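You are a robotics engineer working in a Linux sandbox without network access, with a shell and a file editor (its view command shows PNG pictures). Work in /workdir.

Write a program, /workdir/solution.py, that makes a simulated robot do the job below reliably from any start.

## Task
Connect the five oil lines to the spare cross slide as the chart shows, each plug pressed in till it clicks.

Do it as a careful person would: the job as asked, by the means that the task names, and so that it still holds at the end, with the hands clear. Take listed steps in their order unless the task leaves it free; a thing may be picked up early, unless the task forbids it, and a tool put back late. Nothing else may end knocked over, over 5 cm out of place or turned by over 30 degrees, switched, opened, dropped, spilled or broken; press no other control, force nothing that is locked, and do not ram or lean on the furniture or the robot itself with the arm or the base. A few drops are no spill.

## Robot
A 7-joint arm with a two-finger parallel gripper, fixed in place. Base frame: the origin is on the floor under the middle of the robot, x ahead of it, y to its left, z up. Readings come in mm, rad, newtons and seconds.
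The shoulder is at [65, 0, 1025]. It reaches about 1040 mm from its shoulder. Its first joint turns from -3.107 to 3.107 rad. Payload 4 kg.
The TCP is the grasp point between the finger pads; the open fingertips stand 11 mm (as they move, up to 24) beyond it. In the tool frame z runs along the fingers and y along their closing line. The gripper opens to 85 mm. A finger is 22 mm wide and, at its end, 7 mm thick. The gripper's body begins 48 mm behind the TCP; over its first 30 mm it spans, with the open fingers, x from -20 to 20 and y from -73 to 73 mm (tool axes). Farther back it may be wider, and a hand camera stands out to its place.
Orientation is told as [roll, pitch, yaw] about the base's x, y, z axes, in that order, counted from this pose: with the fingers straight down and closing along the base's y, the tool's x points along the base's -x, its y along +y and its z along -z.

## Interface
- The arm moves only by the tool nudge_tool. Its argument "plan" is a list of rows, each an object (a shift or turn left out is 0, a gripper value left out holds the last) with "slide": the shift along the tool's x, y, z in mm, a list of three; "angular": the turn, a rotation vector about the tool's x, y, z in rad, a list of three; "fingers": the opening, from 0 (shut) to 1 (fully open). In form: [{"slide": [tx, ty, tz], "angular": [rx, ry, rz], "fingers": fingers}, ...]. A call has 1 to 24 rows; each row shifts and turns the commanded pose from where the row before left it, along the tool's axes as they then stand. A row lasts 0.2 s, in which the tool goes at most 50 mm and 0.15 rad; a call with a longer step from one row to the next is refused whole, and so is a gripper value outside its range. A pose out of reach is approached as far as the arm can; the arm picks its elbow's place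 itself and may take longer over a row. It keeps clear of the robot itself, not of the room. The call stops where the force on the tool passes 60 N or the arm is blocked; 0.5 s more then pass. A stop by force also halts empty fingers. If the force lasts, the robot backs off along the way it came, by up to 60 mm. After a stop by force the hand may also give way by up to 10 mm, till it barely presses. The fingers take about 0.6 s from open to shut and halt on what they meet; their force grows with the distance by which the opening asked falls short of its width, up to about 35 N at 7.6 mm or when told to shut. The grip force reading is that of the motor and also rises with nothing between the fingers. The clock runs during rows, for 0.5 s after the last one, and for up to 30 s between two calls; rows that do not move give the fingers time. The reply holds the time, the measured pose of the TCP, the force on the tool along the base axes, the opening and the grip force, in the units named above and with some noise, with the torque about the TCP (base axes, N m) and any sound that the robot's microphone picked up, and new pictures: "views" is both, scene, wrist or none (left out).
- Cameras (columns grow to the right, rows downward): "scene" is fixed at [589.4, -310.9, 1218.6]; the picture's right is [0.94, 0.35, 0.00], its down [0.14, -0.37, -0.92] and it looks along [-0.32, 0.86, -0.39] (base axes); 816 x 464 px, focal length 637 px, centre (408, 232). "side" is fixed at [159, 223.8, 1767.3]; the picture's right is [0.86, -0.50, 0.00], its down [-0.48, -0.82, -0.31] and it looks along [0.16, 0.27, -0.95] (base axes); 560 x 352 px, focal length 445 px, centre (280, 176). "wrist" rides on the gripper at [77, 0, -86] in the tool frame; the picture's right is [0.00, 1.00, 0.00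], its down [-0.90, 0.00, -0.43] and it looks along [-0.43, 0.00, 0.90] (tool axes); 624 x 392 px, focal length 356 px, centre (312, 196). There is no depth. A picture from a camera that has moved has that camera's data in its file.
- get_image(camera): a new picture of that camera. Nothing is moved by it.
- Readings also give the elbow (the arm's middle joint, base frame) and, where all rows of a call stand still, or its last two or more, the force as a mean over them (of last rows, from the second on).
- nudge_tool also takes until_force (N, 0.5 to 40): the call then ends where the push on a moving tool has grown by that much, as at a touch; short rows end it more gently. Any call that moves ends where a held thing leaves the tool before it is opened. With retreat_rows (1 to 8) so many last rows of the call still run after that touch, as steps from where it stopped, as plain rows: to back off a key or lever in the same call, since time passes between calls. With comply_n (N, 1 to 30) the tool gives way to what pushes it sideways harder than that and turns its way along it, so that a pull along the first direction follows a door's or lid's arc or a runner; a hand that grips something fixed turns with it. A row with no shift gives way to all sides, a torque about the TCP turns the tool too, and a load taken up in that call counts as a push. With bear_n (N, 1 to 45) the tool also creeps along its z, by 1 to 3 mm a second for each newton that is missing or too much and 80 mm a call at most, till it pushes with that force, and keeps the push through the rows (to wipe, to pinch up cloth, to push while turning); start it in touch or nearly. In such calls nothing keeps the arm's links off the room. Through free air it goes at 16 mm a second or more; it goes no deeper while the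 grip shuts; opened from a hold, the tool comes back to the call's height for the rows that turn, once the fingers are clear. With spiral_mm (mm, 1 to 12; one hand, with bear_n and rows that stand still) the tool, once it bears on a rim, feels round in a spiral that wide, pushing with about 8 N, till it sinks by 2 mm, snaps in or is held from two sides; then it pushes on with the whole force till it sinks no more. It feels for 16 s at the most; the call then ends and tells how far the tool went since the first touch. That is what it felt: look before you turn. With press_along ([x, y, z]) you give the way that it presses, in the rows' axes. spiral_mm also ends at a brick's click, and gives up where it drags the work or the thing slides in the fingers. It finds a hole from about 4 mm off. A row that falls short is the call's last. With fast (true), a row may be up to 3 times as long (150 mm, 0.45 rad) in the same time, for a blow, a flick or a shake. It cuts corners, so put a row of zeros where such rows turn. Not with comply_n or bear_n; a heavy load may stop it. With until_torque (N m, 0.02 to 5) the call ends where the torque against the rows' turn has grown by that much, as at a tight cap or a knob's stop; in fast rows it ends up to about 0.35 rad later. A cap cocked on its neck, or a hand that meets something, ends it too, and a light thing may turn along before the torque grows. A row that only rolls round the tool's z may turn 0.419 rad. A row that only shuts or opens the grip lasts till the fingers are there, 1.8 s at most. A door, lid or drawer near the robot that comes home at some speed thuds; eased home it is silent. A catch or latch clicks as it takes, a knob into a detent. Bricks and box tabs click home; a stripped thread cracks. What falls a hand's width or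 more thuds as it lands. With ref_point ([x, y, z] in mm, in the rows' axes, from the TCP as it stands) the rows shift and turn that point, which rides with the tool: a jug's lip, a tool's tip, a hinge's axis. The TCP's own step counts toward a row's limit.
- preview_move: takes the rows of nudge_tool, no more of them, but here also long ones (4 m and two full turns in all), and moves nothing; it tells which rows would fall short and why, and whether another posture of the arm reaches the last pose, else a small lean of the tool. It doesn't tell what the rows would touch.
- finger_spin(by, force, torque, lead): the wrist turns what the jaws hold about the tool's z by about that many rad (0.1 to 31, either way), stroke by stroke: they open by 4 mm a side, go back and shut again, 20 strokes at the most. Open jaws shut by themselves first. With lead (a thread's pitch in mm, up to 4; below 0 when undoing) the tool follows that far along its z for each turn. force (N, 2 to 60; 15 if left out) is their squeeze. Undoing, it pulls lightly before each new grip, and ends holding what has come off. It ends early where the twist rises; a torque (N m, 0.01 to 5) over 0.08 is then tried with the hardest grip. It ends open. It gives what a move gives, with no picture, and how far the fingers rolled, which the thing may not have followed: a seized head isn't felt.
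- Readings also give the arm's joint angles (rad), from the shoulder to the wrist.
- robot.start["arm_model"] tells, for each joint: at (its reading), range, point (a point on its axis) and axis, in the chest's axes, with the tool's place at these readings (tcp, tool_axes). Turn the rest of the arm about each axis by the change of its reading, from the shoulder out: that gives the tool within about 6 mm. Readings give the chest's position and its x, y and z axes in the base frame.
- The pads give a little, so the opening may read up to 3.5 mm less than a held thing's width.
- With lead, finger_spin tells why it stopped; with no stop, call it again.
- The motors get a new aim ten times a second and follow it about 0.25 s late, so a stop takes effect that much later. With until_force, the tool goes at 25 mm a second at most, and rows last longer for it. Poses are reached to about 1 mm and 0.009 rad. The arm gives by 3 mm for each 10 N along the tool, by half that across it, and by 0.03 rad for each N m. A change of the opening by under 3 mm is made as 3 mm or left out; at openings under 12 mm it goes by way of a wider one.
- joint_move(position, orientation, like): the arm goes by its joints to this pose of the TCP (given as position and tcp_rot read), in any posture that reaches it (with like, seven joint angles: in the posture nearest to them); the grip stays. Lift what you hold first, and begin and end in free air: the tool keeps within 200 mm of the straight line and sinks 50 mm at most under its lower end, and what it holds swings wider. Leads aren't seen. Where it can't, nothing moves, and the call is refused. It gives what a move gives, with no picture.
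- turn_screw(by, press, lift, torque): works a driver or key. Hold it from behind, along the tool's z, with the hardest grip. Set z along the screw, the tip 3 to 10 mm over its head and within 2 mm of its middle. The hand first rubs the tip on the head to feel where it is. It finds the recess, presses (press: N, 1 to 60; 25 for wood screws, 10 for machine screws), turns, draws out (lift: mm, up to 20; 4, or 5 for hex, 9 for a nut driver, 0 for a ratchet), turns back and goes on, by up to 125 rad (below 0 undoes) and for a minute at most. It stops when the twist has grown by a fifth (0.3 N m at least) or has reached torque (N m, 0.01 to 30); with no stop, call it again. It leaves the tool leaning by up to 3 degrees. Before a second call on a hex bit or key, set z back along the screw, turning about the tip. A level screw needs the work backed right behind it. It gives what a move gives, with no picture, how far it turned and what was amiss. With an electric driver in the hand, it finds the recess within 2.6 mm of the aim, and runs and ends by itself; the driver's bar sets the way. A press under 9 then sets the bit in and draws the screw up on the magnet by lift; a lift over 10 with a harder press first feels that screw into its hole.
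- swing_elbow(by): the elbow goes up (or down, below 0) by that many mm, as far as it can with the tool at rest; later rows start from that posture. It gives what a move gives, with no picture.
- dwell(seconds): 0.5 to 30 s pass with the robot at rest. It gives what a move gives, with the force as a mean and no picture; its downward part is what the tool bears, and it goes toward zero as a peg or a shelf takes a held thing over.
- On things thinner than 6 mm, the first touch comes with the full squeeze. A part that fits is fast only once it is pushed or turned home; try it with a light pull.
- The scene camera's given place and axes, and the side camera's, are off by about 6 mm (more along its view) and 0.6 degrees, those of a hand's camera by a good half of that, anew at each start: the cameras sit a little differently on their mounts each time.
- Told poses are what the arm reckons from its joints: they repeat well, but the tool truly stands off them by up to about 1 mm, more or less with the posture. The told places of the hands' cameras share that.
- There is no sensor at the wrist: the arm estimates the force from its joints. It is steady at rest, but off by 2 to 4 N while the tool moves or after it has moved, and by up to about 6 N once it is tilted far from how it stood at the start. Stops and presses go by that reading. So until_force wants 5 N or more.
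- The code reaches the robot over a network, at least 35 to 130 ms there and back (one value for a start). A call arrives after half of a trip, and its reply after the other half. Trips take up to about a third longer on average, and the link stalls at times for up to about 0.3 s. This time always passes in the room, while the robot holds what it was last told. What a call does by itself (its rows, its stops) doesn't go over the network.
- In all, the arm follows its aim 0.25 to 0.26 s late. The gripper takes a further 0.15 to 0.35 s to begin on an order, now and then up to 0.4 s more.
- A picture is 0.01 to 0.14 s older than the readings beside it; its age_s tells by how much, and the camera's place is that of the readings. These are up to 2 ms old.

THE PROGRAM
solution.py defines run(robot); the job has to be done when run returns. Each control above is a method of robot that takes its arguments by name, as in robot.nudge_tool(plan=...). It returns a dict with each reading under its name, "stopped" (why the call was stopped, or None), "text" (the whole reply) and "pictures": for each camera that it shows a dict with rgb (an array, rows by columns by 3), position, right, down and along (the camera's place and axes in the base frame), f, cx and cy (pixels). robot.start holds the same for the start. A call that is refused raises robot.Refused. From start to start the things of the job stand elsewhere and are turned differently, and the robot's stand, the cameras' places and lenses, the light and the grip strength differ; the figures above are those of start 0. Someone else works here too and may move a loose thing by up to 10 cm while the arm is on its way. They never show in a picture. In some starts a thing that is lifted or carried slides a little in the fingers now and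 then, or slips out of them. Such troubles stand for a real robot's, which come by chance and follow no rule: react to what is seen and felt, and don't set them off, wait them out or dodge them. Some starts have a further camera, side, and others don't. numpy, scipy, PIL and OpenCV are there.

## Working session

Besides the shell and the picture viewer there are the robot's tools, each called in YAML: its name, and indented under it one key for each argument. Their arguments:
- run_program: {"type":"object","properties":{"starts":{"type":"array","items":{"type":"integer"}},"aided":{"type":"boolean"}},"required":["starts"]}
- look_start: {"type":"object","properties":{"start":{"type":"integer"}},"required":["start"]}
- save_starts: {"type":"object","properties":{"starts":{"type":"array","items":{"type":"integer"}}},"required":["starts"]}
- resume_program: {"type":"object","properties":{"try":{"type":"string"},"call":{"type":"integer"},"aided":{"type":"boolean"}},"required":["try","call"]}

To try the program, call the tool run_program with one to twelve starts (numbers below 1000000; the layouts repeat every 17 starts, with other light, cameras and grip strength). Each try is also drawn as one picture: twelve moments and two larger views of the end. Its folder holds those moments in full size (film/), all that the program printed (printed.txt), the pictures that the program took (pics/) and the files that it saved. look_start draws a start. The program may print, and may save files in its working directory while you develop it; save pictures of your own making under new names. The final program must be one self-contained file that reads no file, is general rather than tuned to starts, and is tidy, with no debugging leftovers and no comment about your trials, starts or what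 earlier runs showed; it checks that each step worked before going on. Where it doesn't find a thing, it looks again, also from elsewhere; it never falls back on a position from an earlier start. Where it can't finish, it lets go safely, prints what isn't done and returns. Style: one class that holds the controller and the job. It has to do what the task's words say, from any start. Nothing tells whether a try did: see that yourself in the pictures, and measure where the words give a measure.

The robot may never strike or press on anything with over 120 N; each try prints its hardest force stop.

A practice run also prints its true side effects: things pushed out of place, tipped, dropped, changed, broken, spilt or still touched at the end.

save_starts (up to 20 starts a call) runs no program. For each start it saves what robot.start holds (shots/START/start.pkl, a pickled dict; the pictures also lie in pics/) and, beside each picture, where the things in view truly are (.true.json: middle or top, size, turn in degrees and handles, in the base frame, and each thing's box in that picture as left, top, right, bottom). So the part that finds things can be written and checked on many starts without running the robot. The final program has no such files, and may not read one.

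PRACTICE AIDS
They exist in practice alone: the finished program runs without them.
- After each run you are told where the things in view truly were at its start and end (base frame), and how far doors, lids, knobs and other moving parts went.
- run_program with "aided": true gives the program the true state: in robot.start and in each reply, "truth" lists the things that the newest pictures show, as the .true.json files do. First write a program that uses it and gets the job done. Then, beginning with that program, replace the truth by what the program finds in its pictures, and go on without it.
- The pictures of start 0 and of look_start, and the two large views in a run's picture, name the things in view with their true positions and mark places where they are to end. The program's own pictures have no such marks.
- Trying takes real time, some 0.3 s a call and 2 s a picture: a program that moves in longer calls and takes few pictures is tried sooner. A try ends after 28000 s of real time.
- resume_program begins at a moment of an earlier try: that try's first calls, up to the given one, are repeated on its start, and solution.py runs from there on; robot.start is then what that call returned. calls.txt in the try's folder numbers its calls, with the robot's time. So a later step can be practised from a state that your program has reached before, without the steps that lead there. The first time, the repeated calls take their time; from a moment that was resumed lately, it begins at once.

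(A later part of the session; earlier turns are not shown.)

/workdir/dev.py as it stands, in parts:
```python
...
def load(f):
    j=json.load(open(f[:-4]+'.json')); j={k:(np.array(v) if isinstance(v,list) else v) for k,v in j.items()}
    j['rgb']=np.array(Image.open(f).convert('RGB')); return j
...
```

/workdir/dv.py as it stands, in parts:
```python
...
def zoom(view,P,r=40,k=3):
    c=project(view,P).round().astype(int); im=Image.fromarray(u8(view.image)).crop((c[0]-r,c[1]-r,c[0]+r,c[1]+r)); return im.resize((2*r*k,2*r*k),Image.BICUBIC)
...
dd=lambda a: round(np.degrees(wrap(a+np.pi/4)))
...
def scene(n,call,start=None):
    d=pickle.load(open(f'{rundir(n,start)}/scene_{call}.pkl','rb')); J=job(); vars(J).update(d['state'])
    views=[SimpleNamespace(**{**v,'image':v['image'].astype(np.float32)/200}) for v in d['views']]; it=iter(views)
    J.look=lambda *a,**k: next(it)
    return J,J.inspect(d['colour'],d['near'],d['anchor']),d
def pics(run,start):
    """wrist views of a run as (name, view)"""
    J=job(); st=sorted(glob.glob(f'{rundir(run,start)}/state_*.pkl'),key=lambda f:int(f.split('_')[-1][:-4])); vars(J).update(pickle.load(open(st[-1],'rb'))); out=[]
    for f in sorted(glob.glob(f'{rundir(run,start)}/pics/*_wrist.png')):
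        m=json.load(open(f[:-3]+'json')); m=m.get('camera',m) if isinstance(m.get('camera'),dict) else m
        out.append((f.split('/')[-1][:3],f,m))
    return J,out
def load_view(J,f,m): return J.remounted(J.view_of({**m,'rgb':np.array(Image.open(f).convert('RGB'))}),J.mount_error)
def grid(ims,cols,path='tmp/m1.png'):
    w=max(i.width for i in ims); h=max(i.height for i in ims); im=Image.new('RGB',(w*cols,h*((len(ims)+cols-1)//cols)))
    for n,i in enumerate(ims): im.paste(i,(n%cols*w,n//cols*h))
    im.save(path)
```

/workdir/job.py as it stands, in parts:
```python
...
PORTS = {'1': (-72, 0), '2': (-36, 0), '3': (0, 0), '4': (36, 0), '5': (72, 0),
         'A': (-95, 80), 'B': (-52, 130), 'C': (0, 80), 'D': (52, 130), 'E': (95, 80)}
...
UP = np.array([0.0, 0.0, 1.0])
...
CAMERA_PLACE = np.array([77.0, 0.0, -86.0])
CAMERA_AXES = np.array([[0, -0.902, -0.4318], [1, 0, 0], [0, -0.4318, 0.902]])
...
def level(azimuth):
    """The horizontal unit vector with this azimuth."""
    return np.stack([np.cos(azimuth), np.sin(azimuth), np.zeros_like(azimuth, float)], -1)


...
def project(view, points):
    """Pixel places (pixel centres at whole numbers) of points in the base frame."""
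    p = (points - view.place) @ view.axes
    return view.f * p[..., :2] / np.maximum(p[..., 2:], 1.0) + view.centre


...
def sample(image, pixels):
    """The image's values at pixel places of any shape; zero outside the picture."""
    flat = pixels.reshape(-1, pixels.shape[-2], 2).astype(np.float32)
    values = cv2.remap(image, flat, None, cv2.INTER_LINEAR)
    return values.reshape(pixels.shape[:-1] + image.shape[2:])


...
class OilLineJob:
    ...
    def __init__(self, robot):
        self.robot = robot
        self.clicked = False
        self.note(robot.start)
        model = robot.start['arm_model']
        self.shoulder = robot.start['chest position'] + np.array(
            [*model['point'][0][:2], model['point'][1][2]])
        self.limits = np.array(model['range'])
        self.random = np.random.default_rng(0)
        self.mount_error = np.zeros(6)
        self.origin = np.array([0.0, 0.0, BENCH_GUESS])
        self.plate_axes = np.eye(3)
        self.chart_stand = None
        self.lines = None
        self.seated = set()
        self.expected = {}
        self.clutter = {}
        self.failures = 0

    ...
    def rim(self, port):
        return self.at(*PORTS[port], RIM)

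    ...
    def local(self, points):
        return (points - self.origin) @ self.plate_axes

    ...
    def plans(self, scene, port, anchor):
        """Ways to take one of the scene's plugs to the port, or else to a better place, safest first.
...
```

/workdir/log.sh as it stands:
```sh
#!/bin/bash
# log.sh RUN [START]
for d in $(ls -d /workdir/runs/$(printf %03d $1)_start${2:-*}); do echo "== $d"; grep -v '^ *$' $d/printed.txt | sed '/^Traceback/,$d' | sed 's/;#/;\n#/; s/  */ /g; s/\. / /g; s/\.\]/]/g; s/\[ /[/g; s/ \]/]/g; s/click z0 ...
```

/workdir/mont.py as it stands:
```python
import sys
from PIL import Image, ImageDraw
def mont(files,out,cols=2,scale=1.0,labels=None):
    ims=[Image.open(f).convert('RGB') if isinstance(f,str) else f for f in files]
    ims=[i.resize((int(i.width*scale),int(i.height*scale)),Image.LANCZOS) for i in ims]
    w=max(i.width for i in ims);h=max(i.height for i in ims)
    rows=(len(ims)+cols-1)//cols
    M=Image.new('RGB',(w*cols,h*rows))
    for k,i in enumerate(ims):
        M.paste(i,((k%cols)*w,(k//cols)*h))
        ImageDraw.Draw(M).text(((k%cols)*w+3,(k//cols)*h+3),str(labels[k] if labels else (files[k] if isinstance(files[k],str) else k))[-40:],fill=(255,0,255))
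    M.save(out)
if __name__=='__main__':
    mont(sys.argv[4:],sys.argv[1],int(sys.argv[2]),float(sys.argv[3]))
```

View /workdir/tmp/m1.png

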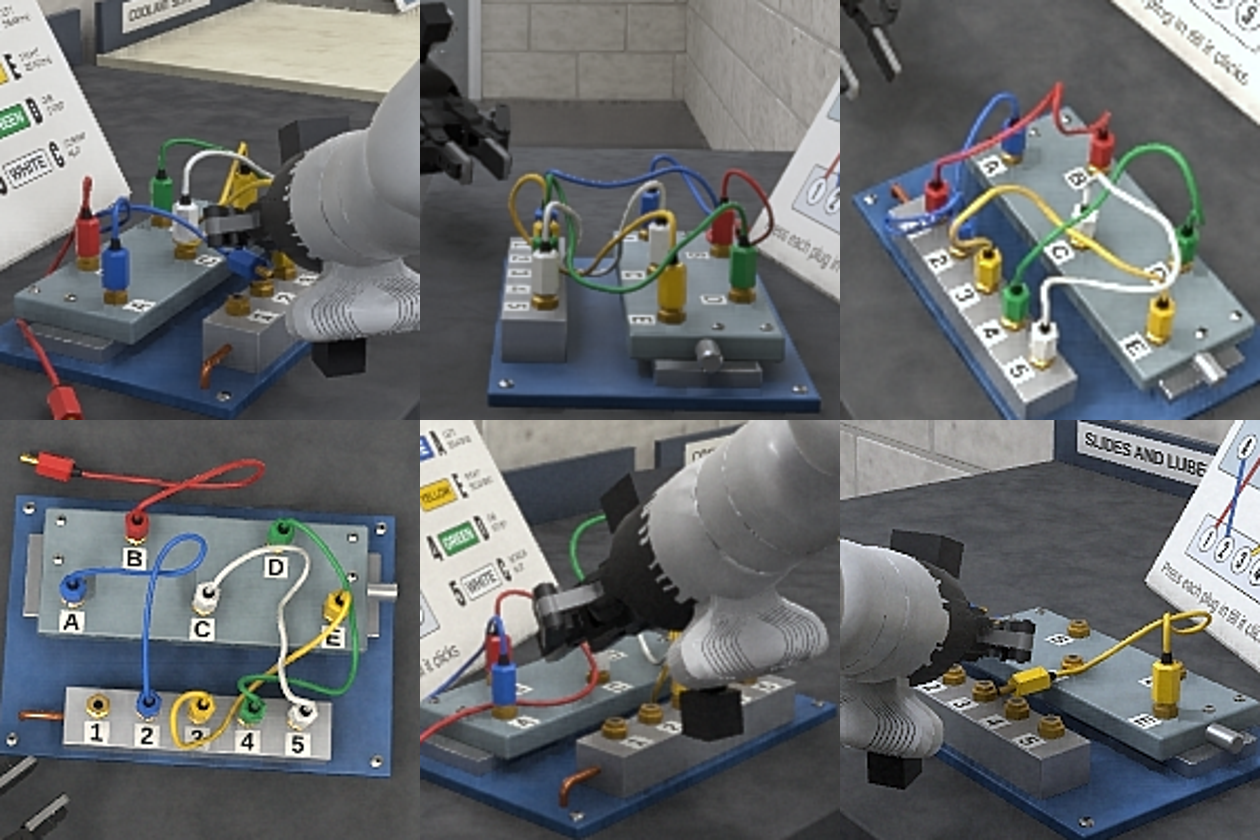

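```bash
cd /workdir
./log.sh 27 40 | grep -v '^ swing' | sed 's/in hand \[[^]]*\] [0-9.]* true//' | cut -c1-150; for s in 37 38 42; do ./log.sh 27 $s | grep -o 'spiral.*\|^ !.*' | sed 's/spiral //' | tr '\n' '|'; echo; done
```

```text
== /workdir/runs/027_start40
# 18 t=27 yellow->E
 24 saw [224 54 8] h84 d0 s0.89 [184 58 8] h82 d-0 s0.86 true [186 60 9] [226 56 9]
 again [3.9 1.1 0] 0.78
 32 pick ok #0 cost 3.4 risk 0.4 tilt 55/-1 head 180 trail 15 spin 98 top 346 open 18.3
  [-4.2 -0.2 0.3] spiral [0.2 -1.3 -14.4] False press 0.6 [1 -0 7] OK
# 52 t=99 yellow->3
 61 saw [294 110 8] h34 d0 s0.81 true [96 79 62] [296 110 9]
 69 pick ok #0 cost 1.7 risk 0.5 tilt 65/1 head -45 trail 40 spin -79 top 140 open 18.3
  [1.1 -0.6 1.4] spiral [0.8 1.2 -11.2] False press -1.1 [0 -2 21] z4; eased z4; press 11.3 [-1 -3 38] OK
# 115 t=213 green->D
 126 saw [-423 1 8] h120 d-0 s0.84 [-388 21 8] h120 d-0 s0.83 true [-424 2 9] [-390 22 9]
 ! REFUSED 127 joint_move it found no way there; nothing moved
 ! REFUSED 129 joint_move it found no way there; nothing moved
 136 pick ok #0 cost 6.8 risk 0.4 tilt 45/1 head -165 trail 0 spin 75 top 392 open 18.3
  [-1.5 0.6 1.3] spiral [-0.2 -0.6 -9.4] True press 2.9 [-0 -1 23] click z-1; eased z0; left z0
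# 164 t=302 green->4
 173 saw [280 108 8] h11 d-0 s0.86 true [52 129 62] [283 108 9]
 181 pick ok #0 cost 1.6 risk 0.7 tilt 65/1 head -15 trail 83 spin -26 top 140 open 18.3
  [2.2 -0.8 1.6] spiral [-3.9 1 -5.2] True press 8.5 [-0 -3 27] z4; eased z3; press 6.1 [-1 -2 29] OK
# 228 t=407 white->5
 237 saw [-271 78 8] h81 d0 s0.90 [-310 83 8] h83 d-0 s0.90 true [-309 85 9] [-270 80 9]
 245 pick ok #0 cost 4.5 risk 0.6 tilt 35/1 head -75 trail 15 spin -158 top 376 open 18.3
  [-1.1 -0.2 0.7] spiral [-0.7 3.4 -8.9] True press 9.8 [-4 -4 28] z8; eased z8; ! 290 nudge_tool snap stopped in row 1: the force on the tool passed 
 left z0
# 293 t=514 white->C
 299 saw [283 63 11] h8 d15 s0.90 true [73 -1 62] [285 63 11]
 307 pick ok #0 cost 3.1 risk 1.2 tilt 35/1 head 180 trail -48 spin 172 top 244 open 15.9
  [-1.1 -0 3.7] spiral [-5.5 -2 -15] True press 5.5 [-2 -2 27] z3; eased z3; press -0.9 [-0 -2 0]; eased;
# 350 t=606 white->C
 356 saw [-19 112 50] h102 d3 s0.77 true [73 -1 62] [-19 114 50]
 364 pick ok #0 cost 5.7 risk 2.2 tilt 65/1 head -165 trail -48 spin 93 top 130 open 16.8
  [0.2 -0.4 -2.3] spiral [-0.8 -2.7 -6.2] True press 7.4 [-1 0 18] OK
# 388 t=674 red->B
 397 saw [230 188 8] h99 d-0 s0.88 [191 181 8] h99 d-0 s0.87 true [191 182 9] [231 190 9]
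 405 pick ok #0 cost 4.7 risk 0.5 tilt 45/1 head -105 trail 150 spin 156 top 349 open 18.3
  [-0.7 -0.1 1.3] spiral [0.1 -0.2 -10.4] True press 3.9 [-0 -1 16] OK
# 429 t=743 blue->A
 ! 434 nudge_tool SHORT [322.7, 500.1, 966.8] [0.2, 0.1, 3.0] [1.9 0.6 1.2 2.2 -2.2 0.7 1.9]
 437 saw [-230 155 8] h59 d-0 s0.88 [-196 135 8] h59 d0 s0.87 true [-228 157 9] [-194 136 9]
 445 pick ok #0 cost 2.4 risk 0.4 tilt 45/1 head -90 trail 165 spin 211 top 292 open 18.3
  [1.3 -0.6 2.1] spiral [1.6 -1.1 -11] False press 2.9 [-4 -4 27] z5; eased z5; ! 487 nudge_tool snap stopped in row 1: the held thing left the tool; 
 left z0
# 490 t=848 blue->2
 496 saw [-200 134 8] h-172 d-0 s0.83 true [-201 132 9] [-95 80 62]
 504 pick ok #0 cost 4.4 risk 0.6 tilt 65/1 head -135 trail 126 spin 36 top 140 open 18.3
  [0.5 0.4 1] spiral [0.3 -0 -11.1] True press 5.1 [-1 -2 13] OK
# 523 t=910 red->1
 532 saw [-118 189 8] h166 d-0 s0.82 true [-120 189 9] [-52 129 62]
 NO PLAN
# 532 t=927 red->1
 538 saw [-118 190 8] h168 d-0 s0.85 true [-120 189 9] [-52 129 62]
 NO PLAN
# 538 t=938 red->1
 544 saw [-118 190 8] h168 d0 s0.86 true [-120 189 9] [-52 129 62]
 NO PLAN
# 544 t=947 red->1
 550 saw [-118 190 8] h168 d-0 s0.85 true [-120 189 9] [-52 129 62]
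 NO PLAN
ERR the red plug would not go into port 1
SEATED 2345ABCDE 958.0 106
[-0.1 -1.4 -10.4] True press -0.3 [-0 0 25] z4; eased z4; press 2.8 [-1 -1 33] OK|[1.6 -1.7 -11.9] True press 3.0 [-1 -2 20] OK| ! 137 nudge_tool SHORT [391.4, 614.6, 1129.2] [-1.3, -2.5, 0.6] [0.5 1 -1.8 1.2 -1.5 -1.4 3.1]| ! 138 nudge_tool SHORT [393.0, 611.8, 1128.4] [-1.5, -2.9, 0.0] [0.5 1 -1.8 1.2 -1.5 -1.4 3.1]|[2.2 -1.9 -12.4] False press 1.7 [-2 -0 18] OK|[-3.6 -0.3 -8.1] True press 1.0 [0 -1 20] OK|[1 -1.6 -13.8] True press 0.3 [-1 -0 22] OK|[5.2 -1.5 -8.5] True press 10.5 [-2 -2 28] z8; eased z8; press 3.4 [-2 -0 24] click z0; eased z-1; left z0|[0.5 -1.4 -10.3] False press 5.3 [-0 -3 6] OK|[-0.5 -0.3 -10.4] True press 3.3 [-1 -2 19] OK|[-0.6 -1.1 -9.5] True press 5.2 [-1 -1 18] OK|
[1.9 -1.4 -12.7] True press 1.2 [-2 -0 18] OK|[1.1 -0.6 -10.4] True press 3.5 [1 0 23] OK|[-0.3 -0.1 -13] True press 0.8 [-2 -0 21] OK|[-1.1 -0.3 -11.5] True press 2.8 [-1 0 22] OK|[0 1.1 -17.2] True press 0.7 [-3 -1 27] z4; eased z4; press 4.7 [-2 -3 28] OK|[2.1 -2.5 -13.2] True press 0.7 [-1 0 17] OK|[0.9 -1.5 -11.9] True press 3.3 [-1 -1 14] OK|[2.1 -4.7 -8.6] True press 1.7 [-2 -3 25] OK|[0.4 -0.8 -12.3] True press 2.6 [-2 -3 13] OK|[4.3 -2 -7.5] True press 3.7 [0 0 19] OK|
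[-0.9 1.4 -10.4] True press 4.8 [-1 -2 20] OK|[3.5 -3 -11.8] True press 1.9 [0 -1 24] OK| ! 110 nudge_tool stopped in row 5: the held thing left the tool; the commanded pose is [26.6, 678.5, 846.4] [-4.1, -0.6, 0.8] |[-1.2 -0.1 -11.5] True press 2.5 [0 1 15] OK|[-0.6 0.2 -12.9] True press 2.8 [-0 -1 13] OK|[0.9 -1.2 -13.1] True press 5.7 [1 -2 27] z4; eased z4; press 3.7 [0 -1 22] OK|[-2 -0.3 -9.9] True press 4.0 [-0 -1 24] OK| ! REFUSED 343 joint_move it found no way there; nothing moved|[0.7 -1.3 -13.7] False press 2.0 [-2 -2 15] OK| ! 388 nudge_tool stopped in row 6: the held thing left the tool; the commanded pose is [240.0, 580.5, 799.2] [-0.8, -0.3, 1.1] |[-0.1 -0.8 -11.6] True press 3.2 [0 0 19] OK|
```

```bash
cd /workdir && python3 - <<'E'
import pickle
d=pickle.load(open('runs/027_start34/scene_420.pkl','rb'))
for t in d['truth']:
    if t['name'].startswith('blue'): print(t)
E
cat > t27.py <<'E'
from dv import *
# hover pictures of a run: plug in hand over the port
run=int(sys.argv[1]); ims=[]
for a in sys.argv[2:]:
    st,port,k=a.split(':'); J,P=pics(run,int(st)); T=J.rim(port); c=[]
    for n,f,m in P:
        ax=np.column_stack([m[x] for x in ('right','down','along')]); rot=ax@CAMERA_AXES.T; pos=np.array(m['position'])-rot@CAMERA_PLACE
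        if np.linalg.norm(pos-T-45*UP)<24: c.append((n,f,m))
    n,f,m=c[int(k)]; v=load_view(J,f,m); im=np.array(zoom(v,T+22*UP,80,2)); cv2.putText(im,a,(3,14),0,.5,(255,255,0))
    for h in (0,12): q=(project(v,T+h*UP)-project(v,T+22*UP).round()+80.5)*2; cv2.circle(im,tuple(q.astype(int).tolist()),2,(255,0,255),-1)
    ims.append(Image.fromarray(im))
grid(ims,4)
E
python3 t27.py 27 34:2:0 44:E:0 44:3:0 40:C:0 34:3:0 37:C:0 40:5:0 40:4:0
```

```text
{'name': 'blue oil line', 'centre': [406.0, 557.0, 817.0], 'corners': [[445.0, 559.0, 800.0], [442.0, 587.0, 801.0], [353.0, 586.0, 823.0], [367.0, 497.0, 799.0]], 'top_z': 845.0}
{'name': 'blue plug', 'centre': [345.0, 491.0, 799.0], 'size': [16.0, 18.0, 49.0], 'yaw': -74.0, 'tilt': 90, 'foot_top_z': [787.0, 811.0]}
{'name': 'blue plug', 'centre': [353.0, 586.0, 801.0], 'size': [16.0, 18.0, 49.0], 'yaw': 180.0, 'tilt': 0, 'foot_top_z': [776.0, 825.0]}
```

View /workdir/tmp/m1.png

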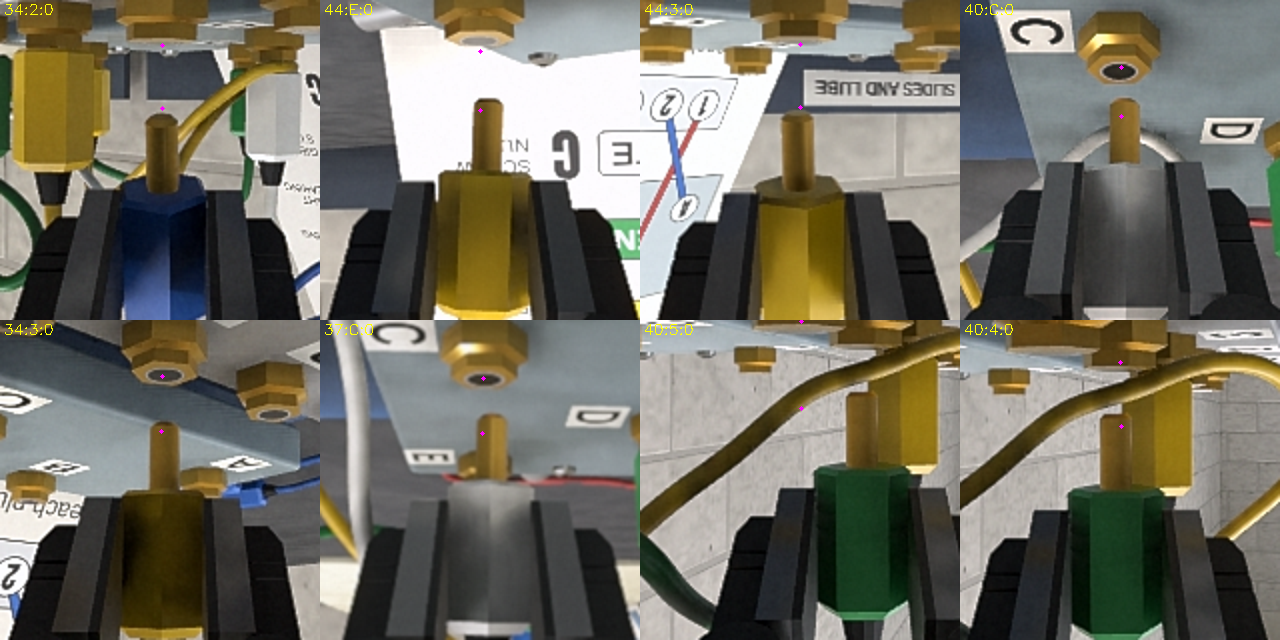

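```bash
cd /workdir && cat > t28.py <<'E'
from dv import *
import re
rows=[]
for d in sorted(glob.glob('runs/027_*')):
    st=int(d.split('start')[1]); txt=open(d+'/printed.txt').read(); blks=re.split(r'# (?=\d+ t=)',txt)[1:]; seen=set()
    for i,blk in enumerate(blks):
        n,col,port=re.match(r'(\d+) t=\d+ (\w+)->(\w)',blk).groups(); m=re.search(r'pick ok #(\d)',blk)
        if not m or 'ASIDE' in blk or 'click' not in blk or col in seen: continue
        seen.add(col); nxt=[b for b in blks[i+1:] if f' {col}->' in b.split('\n')[0]]
        if not nxt: continue
        saw=re.findall(r'saw \[ *(-?\d+)\. +(-?\d+)\. +-?\d+\.\] h(-?\d+)',nxt[0])
        if not saw: continue
        call=re.findall(r'(\d+) saw \[',blk)[-1]; J,sc,dd_=scene(27,call,st); pl=J.plans(sc,port,None); h,t=map(int,re.search(r'head (-?\d+) trail (-?\d+)',blk).groups())
        pl=[p for p in pl if p.port and (dd(p.heading)-h)%360==0 and (dd(p.direction)-t)%360==0]
        if not pl: continue
        p=pl[0]; C=J.local(p.pos+p.rot@p.grasp.centre); S=(p.rot@p.grasp.stem)@J.plate_axes; k=np.nonzero(C[:,2]>C[:,2].max()-1)[0][-1]
        rest=np.array(saw[-1],float); a=level(np.radians(t))[:2]; b=np.array([-a[1],a[0]]); r=rest[:2]-PORTS[port]
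        k0=np.nonzero(C[:,2]>C[:,2].max()-1)[0][0]; mv=C[k]-C[k0]
        rows.append((C,S,k,rest)); print(st,col[:3],port,'trail',t,'top',C[k,2].round(),'held',np.round([(C[k,:2]-PORTS[port])@a,(C[k,:2]-PORTS[port])@b]),'stem',np.round([S[k,:2]@a,S[k,:2]@b,S[k,2]],1),'came',np.round([mv[:2]@a,mv[:2]@b]),'rest',np.round([r@a,r@b]),'hs',round((rest[2]-t+180)%360-180))
pickle.dump(rows,open('tmp/land.pkl','wb'))
E
python3 t28.py
```

```text
34 yel E trail 15 top 324.0 held [  75. -176.] stem [ 1.   0.1 -0.2] came [0. 0.] rest [129.  12.] hs -16
34 gre D trail 0 top 363.0 held [-261. -126.] stem [-0.6  0.8 -0.2] came [98. 28.] rest [235.   8.] hs 15
34 whi 5 trail 15 top 324.0 held [-379.  187.] stem [ 0.3  0.5 -0.8] came [0. 0.] rest [197.  53.] hs 20
34 blu A trail -180 top 311.0 held [176. -34.] stem [ 0.8 -0.4 -0.4] came [0. 0.] rest [114. -23.] hs 19
37 yel E trail 30 top 333.0 held [  84. -150.] stem [ 1.  -0.2 -0. ] came [0. 0.] rest [129.  88.] hs -3
37 gre D trail 15 top 373.0 held [-366.  142.] stem [-0.5  0.9 -0.2] came [0. 0.] rest [232. -60.] hs 13
37 whi 5 trail 15 top 349.0 held [141. -86.] stem [ 0.9 -0.3 -0.4] came [0. 0.] rest [229.  41.] hs -15
37 red B trail -165 top 337.0 held [-255.   45.] stem [ 0.4 -0.7 -0.6] came [0. 0.] rest [168. -84.] hs -21
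37 blu A trail -180 top 288.0 held [281. -32.] stem [-0.3 -0.5 -0.8] came [0. 0.] rest [210. -79.] hs -19
38 yel E trail 30 top 317.0 held [  80. -105.] stem [ 0.3  0.9 -0.3] came [0. 0.] rest [ 95. -42.] hs 17
38 gre D trail 30 top 372.0 held [-231.  196.] stem [ 0.1  1.  -0. ] came [0. 0.] rest [165. -48.] hs 21
38 whi 5 trail 15 top 334.0 held [131. -84.] stem [ 0.7 -0.2 -0.7] came [ 453. -162.] rest [223.  52.] hs -2
38 red B trail 180 top 332.0 held [167. 175.] stem [ 0.7  0.  -0.7] came [0. 0.] rest [ 85. -74.] hs -1
38 blu A trail 180 top 325.0 held [ 17. 136.] stem [-0.8 -0.6 -0.2] came [0. 0.] rest [233. -14.] hs -16
40 yel E trail 15 top 330.0 held [ 33. -69.] stem [-0.2  1.  -0.1] came [0. 0.] rest [200. -23.] hs 19
40 gre D trail 0 top 373.0 held [-362. -141.] stem [-0.6  0.8  0. ] came [100.  15.] rest [228. -22.] hs 11
40 red B trail 150 top 335.0 held [-227. -136.] stem [ 0.7 -0.2 -0.6] came [0. 0.] rest [ 87. -18.] hs 16
42 yel E trail 30 top 355.0 held [  56. -183.] stem [0.9 0.4 0.3] came [0. 0.] rest [135.  82.] hs -6
42 gre D trail 15 top 370.0 held [-482.   -3.] stem [-0.2  0.9 -0.2] came [0. 0.] rest [186. -48.] hs 20
42 whi 5 trail 30 top 343.0 held [-192.  305.] stem [ 0.7  0.5 -0.5] came [0. 0.] rest [204.  63.] hs 12
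42 blu A trail 180 top 311.0 held [213.  20.] stem [ 0.9 -0.1 -0.4] came [0. 0.] rest [108. -82.] hs 7
44 yel E trail 0 top 316.0 held [339. -41.] stem [ 0.7 -0.7 -0.3] came [0. 0.] rest [172.  20.] hs -23
```

```bash
cd /workdir && wc -l parts/*.py && cat build.sh e10.py log.sh ed.py && cat parts/00_head.py parts/10_arm.py
```

```text
  182 parts/00_head.py
  166 parts/10_arm.py
  150 parts/20_cam.py
  139 parts/30_plug.py
   53 parts/35_chart.py
  267 parts/40_plan.py
  247 parts/50_act.py
   44 parts/90_dbg.py
 1248 total
#!/bin/bash
cat parts/[0-8]*.py > job.py
cat job.py parts/90_dbg.py $1 > solution.py
def run(robot):
    J=debug(robot)
    try: J.work()
    except RuntimeError as e: print('ERR',e)
    print('SEATED',''.join(sorted(J.seated)),J.reply['clock'],J.robot.npic); print(' '*3000)
#!/bin/bash
# log.sh RUN [START]
for d in $(ls -d /workdir/runs/$(printf %03d $1)_start${2:-*}); do echo "== $d"; grep -v '^ *$' $d/printed.txt | sed '/^Traceback/,$d' | sed 's/;#/;\n#/; s/  */ /g; s/\. / /g; s/\.\]/]/g; s/\[ /[/g; s/ \]/]/g; s/click z0; eased z0; left z0/OK/; s/! [0-9]* swing_elbow SHORT.*\] \[/swing [/' | cut -c1-${W:-190}; done
import glob
def sub(a,b,f=None):
    fs=[f] if f else [f for f in sorted(glob.glob('/workdir/parts/*.py')) if a in open(f).read()]
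    assert len(fs)==1,(fs,a[:80]); s=open(fs[0]).read(); assert s.count(a)==1,(s.count(a),a[:80]); open(fs[0],'w').write(s.replace(a,b))
def method(name,text):
    """replace a whole method (with decorator) or function"""
    import re
    for f in sorted(glob.glob('/workdir/parts/[0-8]*.py')):
        s=open(f).read(); m=re.search(r'^(    @staticmethod\n)?( *)def '+name+r'\(.*\n(?:(?:\2 +.*)?\n)*',s,re.M)
        if m:
            old=m.group(0); tail=old[len(old.rstrip('\n')):]
            open(f,'w').write(s.replace(old,text.strip('\n')+tail if text.strip() else '')); return
    raise KeyError(name)
"""Connects five oil lines between a manifold and a cross slide. Units: mm, rad, N."""
from itertools import product
from types import SimpleNamespace

import cv2
import numpy as np
from scipy.optimize import least_squares
from scipy.spatial.transform import Rotation

COLOURS = ('red', 'blue', 'yellow', 'green', 'white')
LINE_LENGTH = 290.0
# In this order no plug has to go in between two others, and the hand has a free side at each port.
PORT_ORDER = 'E3D45CBA21'
ATTEMPTS = 4  # per port
DETOUR = 4.0  # what it costs, in units of risk, to lay a plug down elsewhere first

# Plate frame: origin on the bench under port 3, u from port 1 to port 5, v toward the slide.
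PORTS = {'1': (-72, 0), '2': (-36, 0), '3': (0, 0), '4': (36, 0), '5': (72, 0),
         'A': (-95, 80), 'B': (-52, 130), 'C': (0, 80), 'D': (52, 130), 'E': (95, 80)}
RIM = 49.0  # height of the sockets' rims over the bench
BENCH_GUESS = 740.0
# Plate, manifold, slide, slide base, knob and feed pipe: u from, u to, v from, v to, height.
BLOCKS = [(-145, 145, -34, 166, 10), (-96, 96, -28, 14, 38), (-118, 118, 53, 148, 38),
          (-135, 135, 70, 130, 22), (118, 143, 93, 107, 37), (-132, -96, -11, -3, 26)]

# The chart's sheet leans back. Its diagram's ports count from the foot's middle, right and up.
SHEET_WIDTH, SHEET_HEIGHT, SHEET_LEAN = 420.0, 305.0, np.radians(30)
DIAGRAM = {port: (0.9 * u - 84, 1.115 * v + 68) for port, (u, v) in PORTS.items()}

# A plug along its axis, from the middle of its body: stem tip, body ends, boot end.
TIP, BODY, BOOT = 27.0, 14.0, 22.0
BODY_RADIUS, LYING_HEIGHT = 8.8, 8.0
HOVER = TIP + 12  # a carried plug arrives with its middle this high over the rim
HANGING = 335.0  # a level plug held this high lifts the other plug clear
LANDING = 300.0  # a line's other plug is set down this far from the first port
# Hue from and to (each fading over the given degrees), and the saturation of full colour.
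PAINTS = {'red': (-12, 8, 14, 8, 0.55), 'yellow': (44, 5, 62, 10, 0.65), 'green': (115, 15, 150, 15, 0.45),
          'blue': (216, 3, 232, 10, 0.6), 'brass': (33, 8, 52, 10, 0.42)}

UP = np.array([0.0, 0.0, 1.0])
TOOL_DOWN = np.diag([-1.0, 1.0, -1.0])
CAMERA_PLACE = np.array([77.0, 0.0, -86.0])
CAMERA_AXES = np.array([[0, -0.902, -0.4318], [1, 0, 0], [0, -0.4318, 0.902]])
UPPER_ARM, FOREARM, WRIST_TO_TCP = 421.0, 314.4, 309.5
MAST_AZIMUTH = 1.5  # beyond it the upper arm comes near the robot's mast


def unit(v):
    v = np.asarray(v, float)
    return v / np.linalg.norm(v, axis=-1, keepdims=True)


def dot(a, b):
    return np.sum(a * b, axis=-1)


def wrap(angle):
    return (angle + np.pi) % (2 * np.pi) - np.pi


def level(azimuth):
    """The horizontal unit vector with this azimuth."""
    return np.stack([np.cos(azimuth), np.sin(azimuth), np.zeros_like(azimuth, float)], -1)


def azimuth_of(v):
    return np.arctan2(v[..., 1], v[..., 0])


def turn(vector):
    return Rotation.from_rotvec(vector).as_matrix()


def attitude_of(rot):
    """A tool rotation as its lean from straight down (about x and y) and its spin about the vertical."""
    lean = unit(np.cross(-UP, rot[:, 2]) + (1e-9, 0, 0)) * np.arccos(np.clip(-rot[2, 2], -1, 1))
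    return lean + UP * azimuth_of((turn(-lean) @ rot @ TOOL_DOWN)[:, 0])


def rotation_of(attitude):
    return turn(attitude * (1, 1, 0)) @ turn(attitude * UP) @ TOOL_DOWN


def ramp(x, low, high):
    return np.clip((x - low) / (high - low), 0, 1)


def project(view, points):
    """Pixel places (pixel centres at whole numbers) of points in the base frame."""
    p = (points - view.place) @ view.axes
    return view.f * p[..., :2] / np.maximum(p[..., 2:], 1.0) + view.centre


def on_plane(view, pixels, z):
    """Where the rays through these pixels meet the horizontal plane at height z."""
    p = (np.asarray(pixels, float) - view.centre) / view.f
    ray = p @ view.axes[:, :2].T + view.axes[:, 2]
    return view.place + ray * (z - view.place[2]) / np.minimum(ray[..., 2:], -1e-6)


def sample(image, pixels):
    """The image's values at pixel places of any shape; zero outside the picture."""
    flat = pixels.reshape(-1, pixels.shape[-2], 2).astype(np.float32)
    values = cv2.remap(image, flat, None, cv2.INTER_LINEAR)
    return values.reshape(pixels.shape[:-1] + image.shape[2:])


def plug_template():
    """Probes round a plug's outline. Each row: place along and across the axis, outward step in
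    the picture, bulge of the end face, weight on the plug's colour and weight on brass."""
    rows = []

    def edge(places, gap, weights):
        for (along, across, normal, bulge), side in product(places, (-1, 1)):
            step = gap * side * np.array(normal)
            rows.append([along, across + step[0], step[1], bulge,
                         *(-side * np.array(weights) / len(places))])

    sides = [(a, s * BODY_RADIUS, (s, 0), 0) for a in np.linspace(-11, 11, 6) for s in (-1, 1)]
    ends = [(e * (BODY - 0.5), b, (0, e), e * np.sqrt(BODY_RADIUS ** 2 - b * b) * 0.9)
            for e in (-1, 1) for b in (-6, -5, 5, 6)]
    stem = [(a, s * 3, (s, 0), 0) for a in (19, 21, 24) for s in (-1, 1)]
    for gap in (1.3, 3.0):
        edge(sides, gap, (0.16, 0))
        edge(ends, gap, (0.08, 0))
        edge([(TIP, b, (0, 1), 2.5) for b in (-1, 1)], gap, (0, 0.04))
    edge(stem, 1.5, (0, 0.16))
    rows += [[a, b, 0, 0, 0.12 / 6, 0] for a in (-7, 0, 7) for b in (-3, 3)]
    rows += [[a, 0, 0, 0, 0, 0.05] for a in (18, 20.5)]
    rows += [[-BOOT + 2.5, 0, 0, 0, -0.08, -0.12], [-BOOT - 2.5, 0, 0, 0, 0.06, 0]]
    return np.array(rows, np.float32)


TEMPLATE = plug_template()
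ROUGH = np.array([[-8, 0, 0, 0, 0.25, 0], [8, 0, 0, 0, 0.25, 0], [0, 14, 0, 0, -0.2, 0], [0, -14, 0, 0, -0.2, 0],
                  [19, 0, 0, 0, 0, 0.3], [24, 0, 0, 0, 0, 0.2], [22, 8, 0, 0, 0, -0.15],
                  [22, -8, 0, 0, 0, -0.15], [-19, 0, 0, 0, -0.15, -0.15]], np.float32)


def hand_boxes(opening):
    """The hand as boxes in the tool frame, mirrored in y: lower and upper corners. The first is the
    space between the pads, the next two are the fingers, and the others include a margin."""
    w = opening / 2
    return np.array([
        [(-11, -w, -14), (11, w, 24.3)], [(-11, w, -14), (11, w + 7, 24.3)], [(-8, w, -17), (8, w + 14.5, 17.5)],
        [(-18, w, -42), (18, w + 35, -15)], [(-23, -9, -108), (23, 71, -36)], [(-55, -9, -125), (-24, 19, -82)],
        [(30, -9, -121), (103, 17, -81)], [(-42, -9, -160), (42, 42, -100)], [(-48, -9, -166), (82, 49, -139)],
        [(-50, -9, -350), (50, 50, -160)]], np.float32)


def box_distances(boxes, pos, rot, points, ignored=0):
    """For each tool pose and hand box, the distance of the nearest point but the ignored few."""
    result = np.full((len(pos), len(boxes)), 99.0)
    for i in range(len(pos)):
        p = ((points - pos[i]) @ rot[i]).astype(np.float32)
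        p[:, 1] = abs(p[:, 1])
        p = p[(abs(p[:, 0] - 25) < 95) & (p[:, 1] < 85) & (p[:, 2] < 40), None]
        if len(p) > ignored:
            out = np.maximum(boxes[:, 0] - p, p - boxes[:, 1])
            distances = np.linalg.norm(np.maximum(out, 0), axis=-1) + np.minimum(out.max(-1), 0)
            result[i] = np.partition(distances, ignored, 0)[ignored]
    return result


def make_grasp(tilt, flip, depth=6.5):
    """The tool's axes in a plug's frame (stem, left, up), and the plug's stem and centre in the tool's.
    The fingers stand at the tilt to the stem, with the camera on the stem's side or (flip -1) the
    line's, and their tips reach by depth past the plug's axis."""
    sin, cos = np.sin(tilt), np.cos(tilt)
    x, z = np.array([sin, 0, cos]), np.array([cos, 0, -sin])
    contact = (min(depth * sin / cos, (22 - depth * cos) / sin) - depth * cos / sin) / 2
    corner = np.array([-max(contact, 22 * sin - 12.5), 0, -depth])
    axes = np.column_stack([flip * x, [0, -flip, 0], z])
    return SimpleNamespace(tilt=tilt, flip=flip, axes=axes, stem=axes[0], centre=(24.3 * z - 11 * x - corner) @ axes)


def tool_poses(grasp, centres, angles):
    """The tool's poses that put a grasped plug at these centres, with rows of heading, dip and roll."""
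    rot = Rotation.from_euler('ZYX', angles).as_matrix() @ grasp.axes
    return centres - rot @ grasp.centre, rot


class OilLineJob:
    """The arm's controller, the picture analysis and the job itself."""

    def __init__(self, robot):
        self.robot = robot
        self.clicked = False
        self.note(robot.start)
        model = robot.start['arm_model']
        self.shoulder = robot.start['chest position'] + np.array(
            [*model['point'][0][:2], model['point'][1][2]])
        self.limits = np.array(model['range'])
        self.random = np.random.default_rng(0)
        self.mount_error = np.zeros(6)
        self.origin = np.array([0.0, 0.0, BENCH_GUESS])
        self.plate_axes = np.eye(3)
        self.chart_stand = None
        self.lines = None
        self.seated = set()
        self.expected = {}
        self.clutter = {}
        self.failures = 0

    # ------------------------------------------------------------------ arm

    def note(self, reply):
        """Keeps a reply's readings and tells whether its call ran to the end."""
        self.reply = reply
        self.pos = np.array(reply['position'], float)
        self.rot = Rotation.from_euler('xyz', reply['tcp_rot']).as_matrix() @ TOOL_DOWN
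        self.joints = np.array(reply['joint angles'], float)
        self.force = np.array(reply['contact_force'], float)
        self.clicked |= 'snap' in str(reply.get('heard')) or 'click' in str(reply.get('heard'))
        return not reply['stopped'] and not any(key.startswith('out of reach') for key in reply)

    def rows_through(self, poses, step, angle):
        """Rows that lead from the present pose through these (position, rotation) pairs."""
        rows, pos, rot = [], self.pos, self.rot
        for goal, goal_rot in poses:
            spin = Rotation.from_matrix(rot.T @ goal_rot).as_rotvec()
            count = int(max(np.linalg.norm(goal - pos) / step, np.linalg.norm(spin) / angle)) + 1
            for i in range(count):
                slide = (goal - pos) @ rot @ turn(spin * i / count) / count
                rows.append({'slide': slide.tolist(), 'angular': (spin / count).tolist()})
            pos, rot = goal, goal_rot
        return rows

    def send(self, rows, **options):
        return all(self.note(self.robot.nudge_tool(plan=rows[i:i + 24], **options))
                   for i in range(0, len(rows), 24))

    def move(self, *poses, step=40.0, angle=0.14, opening=None, **options):
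        rows = self.rows_through(poses, step, angle)
        if opening is not None:
            rows[0]['fingers'] = opening / 85
        return self.send(rows, **options)

    def shift(self, offset, step=20.0, **options):
        return self.move((self.pos + offset, self.rot), step=step, **options)

    def set_fingers(self, opening):
        if abs(self.reply['opening'] - opening) > 1:
            self.send([{'fingers': opening / 85}])

    def in_reach(self, *poses):
        rows = self.rows_through(poses, 4000.0, 7.0)
        return 'every row is in reach' in self.robot.preview_move(plan=rows)['text']

    def glide(self, pos, rot, **options):
        """Goes straight to a pose if the whole way is in reach and clear; tells whether it did."""
        share = np.linspace(0, 1, 13)[1:, None]
        way = (self.pos + share * (pos - self.pos),
               self.rot @ turn(share * Rotation.from_matrix(self.rot.T @ rot).as_rotvec()))
        return (self.best_posture(*way)[1] > 0.08 and self.hazard(*way, 85).max() < 0.5
                and self.in_reach(*zip(*way)) and self.move((pos, rot), **options))

    def posture(self, pos, rot):
        """Joint angles, elbow up and wrist pitched forward, for tool poses of any batch shape."""
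        tool_x, tool_z = rot[..., 0], rot[..., 2]
        wrist = pos - WRIST_TO_TCP * tool_z - self.shoulder
        azimuth, span = azimuth_of(wrist), np.linalg.norm(wrist, axis=-1)
        elbow = np.arccos(np.clip((span ** 2 - UPPER_ARM ** 2 - FOREARM ** 2)
                                  / (2 * UPPER_ARM * FOREARM), -1, 1))
        lean = np.arccos(wrist[..., 2] / span) - np.arctan2(
            FOREARM * np.sin(elbow), UPPER_ARM + FOREARM * np.cos(elbow))
        forearm = (level(azimuth) * np.sin(lean + elbow)[..., None]
                   + UP * np.cos(lean + elbow)[..., None])
        side = level(azimuth + np.pi / 2)
        hinge = unit(np.cross(forearm, tool_z) + 1e-6 * side)
        roll = -np.arctan2(dot(np.cross(side, hinge), forearm), dot(side, hinge))
        pitch = np.arccos(np.clip(dot(forearm, tool_z), -1, 1))
        rest_x = np.cross(tool_z, hinge)
        spin = -np.arctan2(dot(np.cross(rest_x, tool_x), tool_z), dot(rest_x, tool_x))
        return np.stack([azimuth, lean, 0 * lean, elbow, roll, pitch, spin], -1)

    def strain(self, pos, rot):
        """For each tool pose, 0 if the arm takes it with ease, up to 10 if it cannot."""
        joints = self.posture(pos, rot)
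        room = np.min([joints[:, 3] - 0.33, *(self.limits[[1, 3, 5], 1] - joints[:, [1, 3, 5]]).T], 0)
        return 10 * ramp(room, 0.2, 0.05) ** 2

    def best_posture(self, pos, rot):
        """Start joints for a path of poses, and the margin that it keeps from the joints' limits."""
        path = self.posture(pos, rot)
        best = None
        for flip in (0, 1):
            joints = path.copy()
            joints[:, 5] *= 1 - 2 * flip
            joints[:, [4, 6]] = np.unwrap(wrap(path[:, [4, 6]] + np.pi * flip), axis=0)
            margin = np.minimum(joints - self.limits[:, 0], self.limits[:, 1] - joints).min(0)
            rank = margin.min() + 0.05 * margin[[4, 6]].min()
            if best is None or rank > best[0]:
                best = rank, joints[0], margin.min()
        return best[1:]

    def outward(self, point, spin):
        """The attitude in which the hand reaches farthest at this point."""
        return 0.8 * level(azimuth_of(point - self.shoulder) - np.pi / 2) + spin * UP

    def overhead(self, pos, rot):
        """A pose in reach, over or near this one, from which the hand can swing over all on the bench."""
        attitude = attitude_of(rot)
        for share in (0, 0.3, 0.6, 1):
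            rot = rotation_of(attitude + share * (self.outward(pos, attitude[2]) - attitude))
            wrist = pos - WRIST_TO_TCP * rot[:, 2] - self.shoulder
            wrist[2] = max(wrist[2], self.origin[2] + 270 + WRIST_TO_TCP - self.shoulder[2])
            wrist[:2] *= min(1, np.sqrt(700 ** 2 - min(wrist[2], 650) ** 2) / np.hypot(*wrist[:2]))
            high = self.shoulder + wrist + WRIST_TO_TCP * rot[:, 2]
            if self.strain(high[None], rot[None])[0] == 0:
                break
        return high, rot

    def rise(self):
        high, rot = self.overhead(self.pos, self.rot)
        if high[2] - self.pos[2] > 15:
            self.move((high, rot), step=35.0)

    def swing_to(self, pos, rot, joints):
        """Goes by the joints to a pose high over the bench; tells whether it got there."""
        angles = Rotation.from_matrix(rot @ TOOL_DOWN).as_euler('xyz')
        try:
            return self.note(self.robot.joint_move(
                position=pos.tolist(), orientation=angles.tolist(), like=joints.tolist()))
        except self.robot.Refused:
            return False

    def go_home(self):
        """Brings the hand upright in front of the robot, away from its mast."""
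        self.rise()
        if self.joints[0] > MAST_AZIMUTH:
            back = turn(-0.5 * UP)
            self.glide(self.shoulder + back @ (self.pos - self.shoulder), back @ self.rot)
        azimuth = min(azimuth_of(self.pos - self.shoulder), 1.1)
        home = self.shoulder + 430 * level(azimuth) + 60 * UP
        upright = turn(UP * (azimuth + np.pi)) @ TOOL_DOWN
        return self.swing_to(home, upright, self.posture(home, upright)) or self.glide(home, upright)

    def travel(self, pos, rot, joints=None):
        """Takes the empty hand to a pose from above, in a posture near the given joints."""
        over = self.overhead(pos, rot)
        if joints is None:
            joints = self.best_posture(over[0][None], over[1][None])[0]
        self.rise()
        arrived = self.swing_to(*over, joints) or (
            self.go_home() and (self.swing_to(*over, joints) or self.glide(*over)))
        return arrived and self.move((pos, rot), step=35.0)
```

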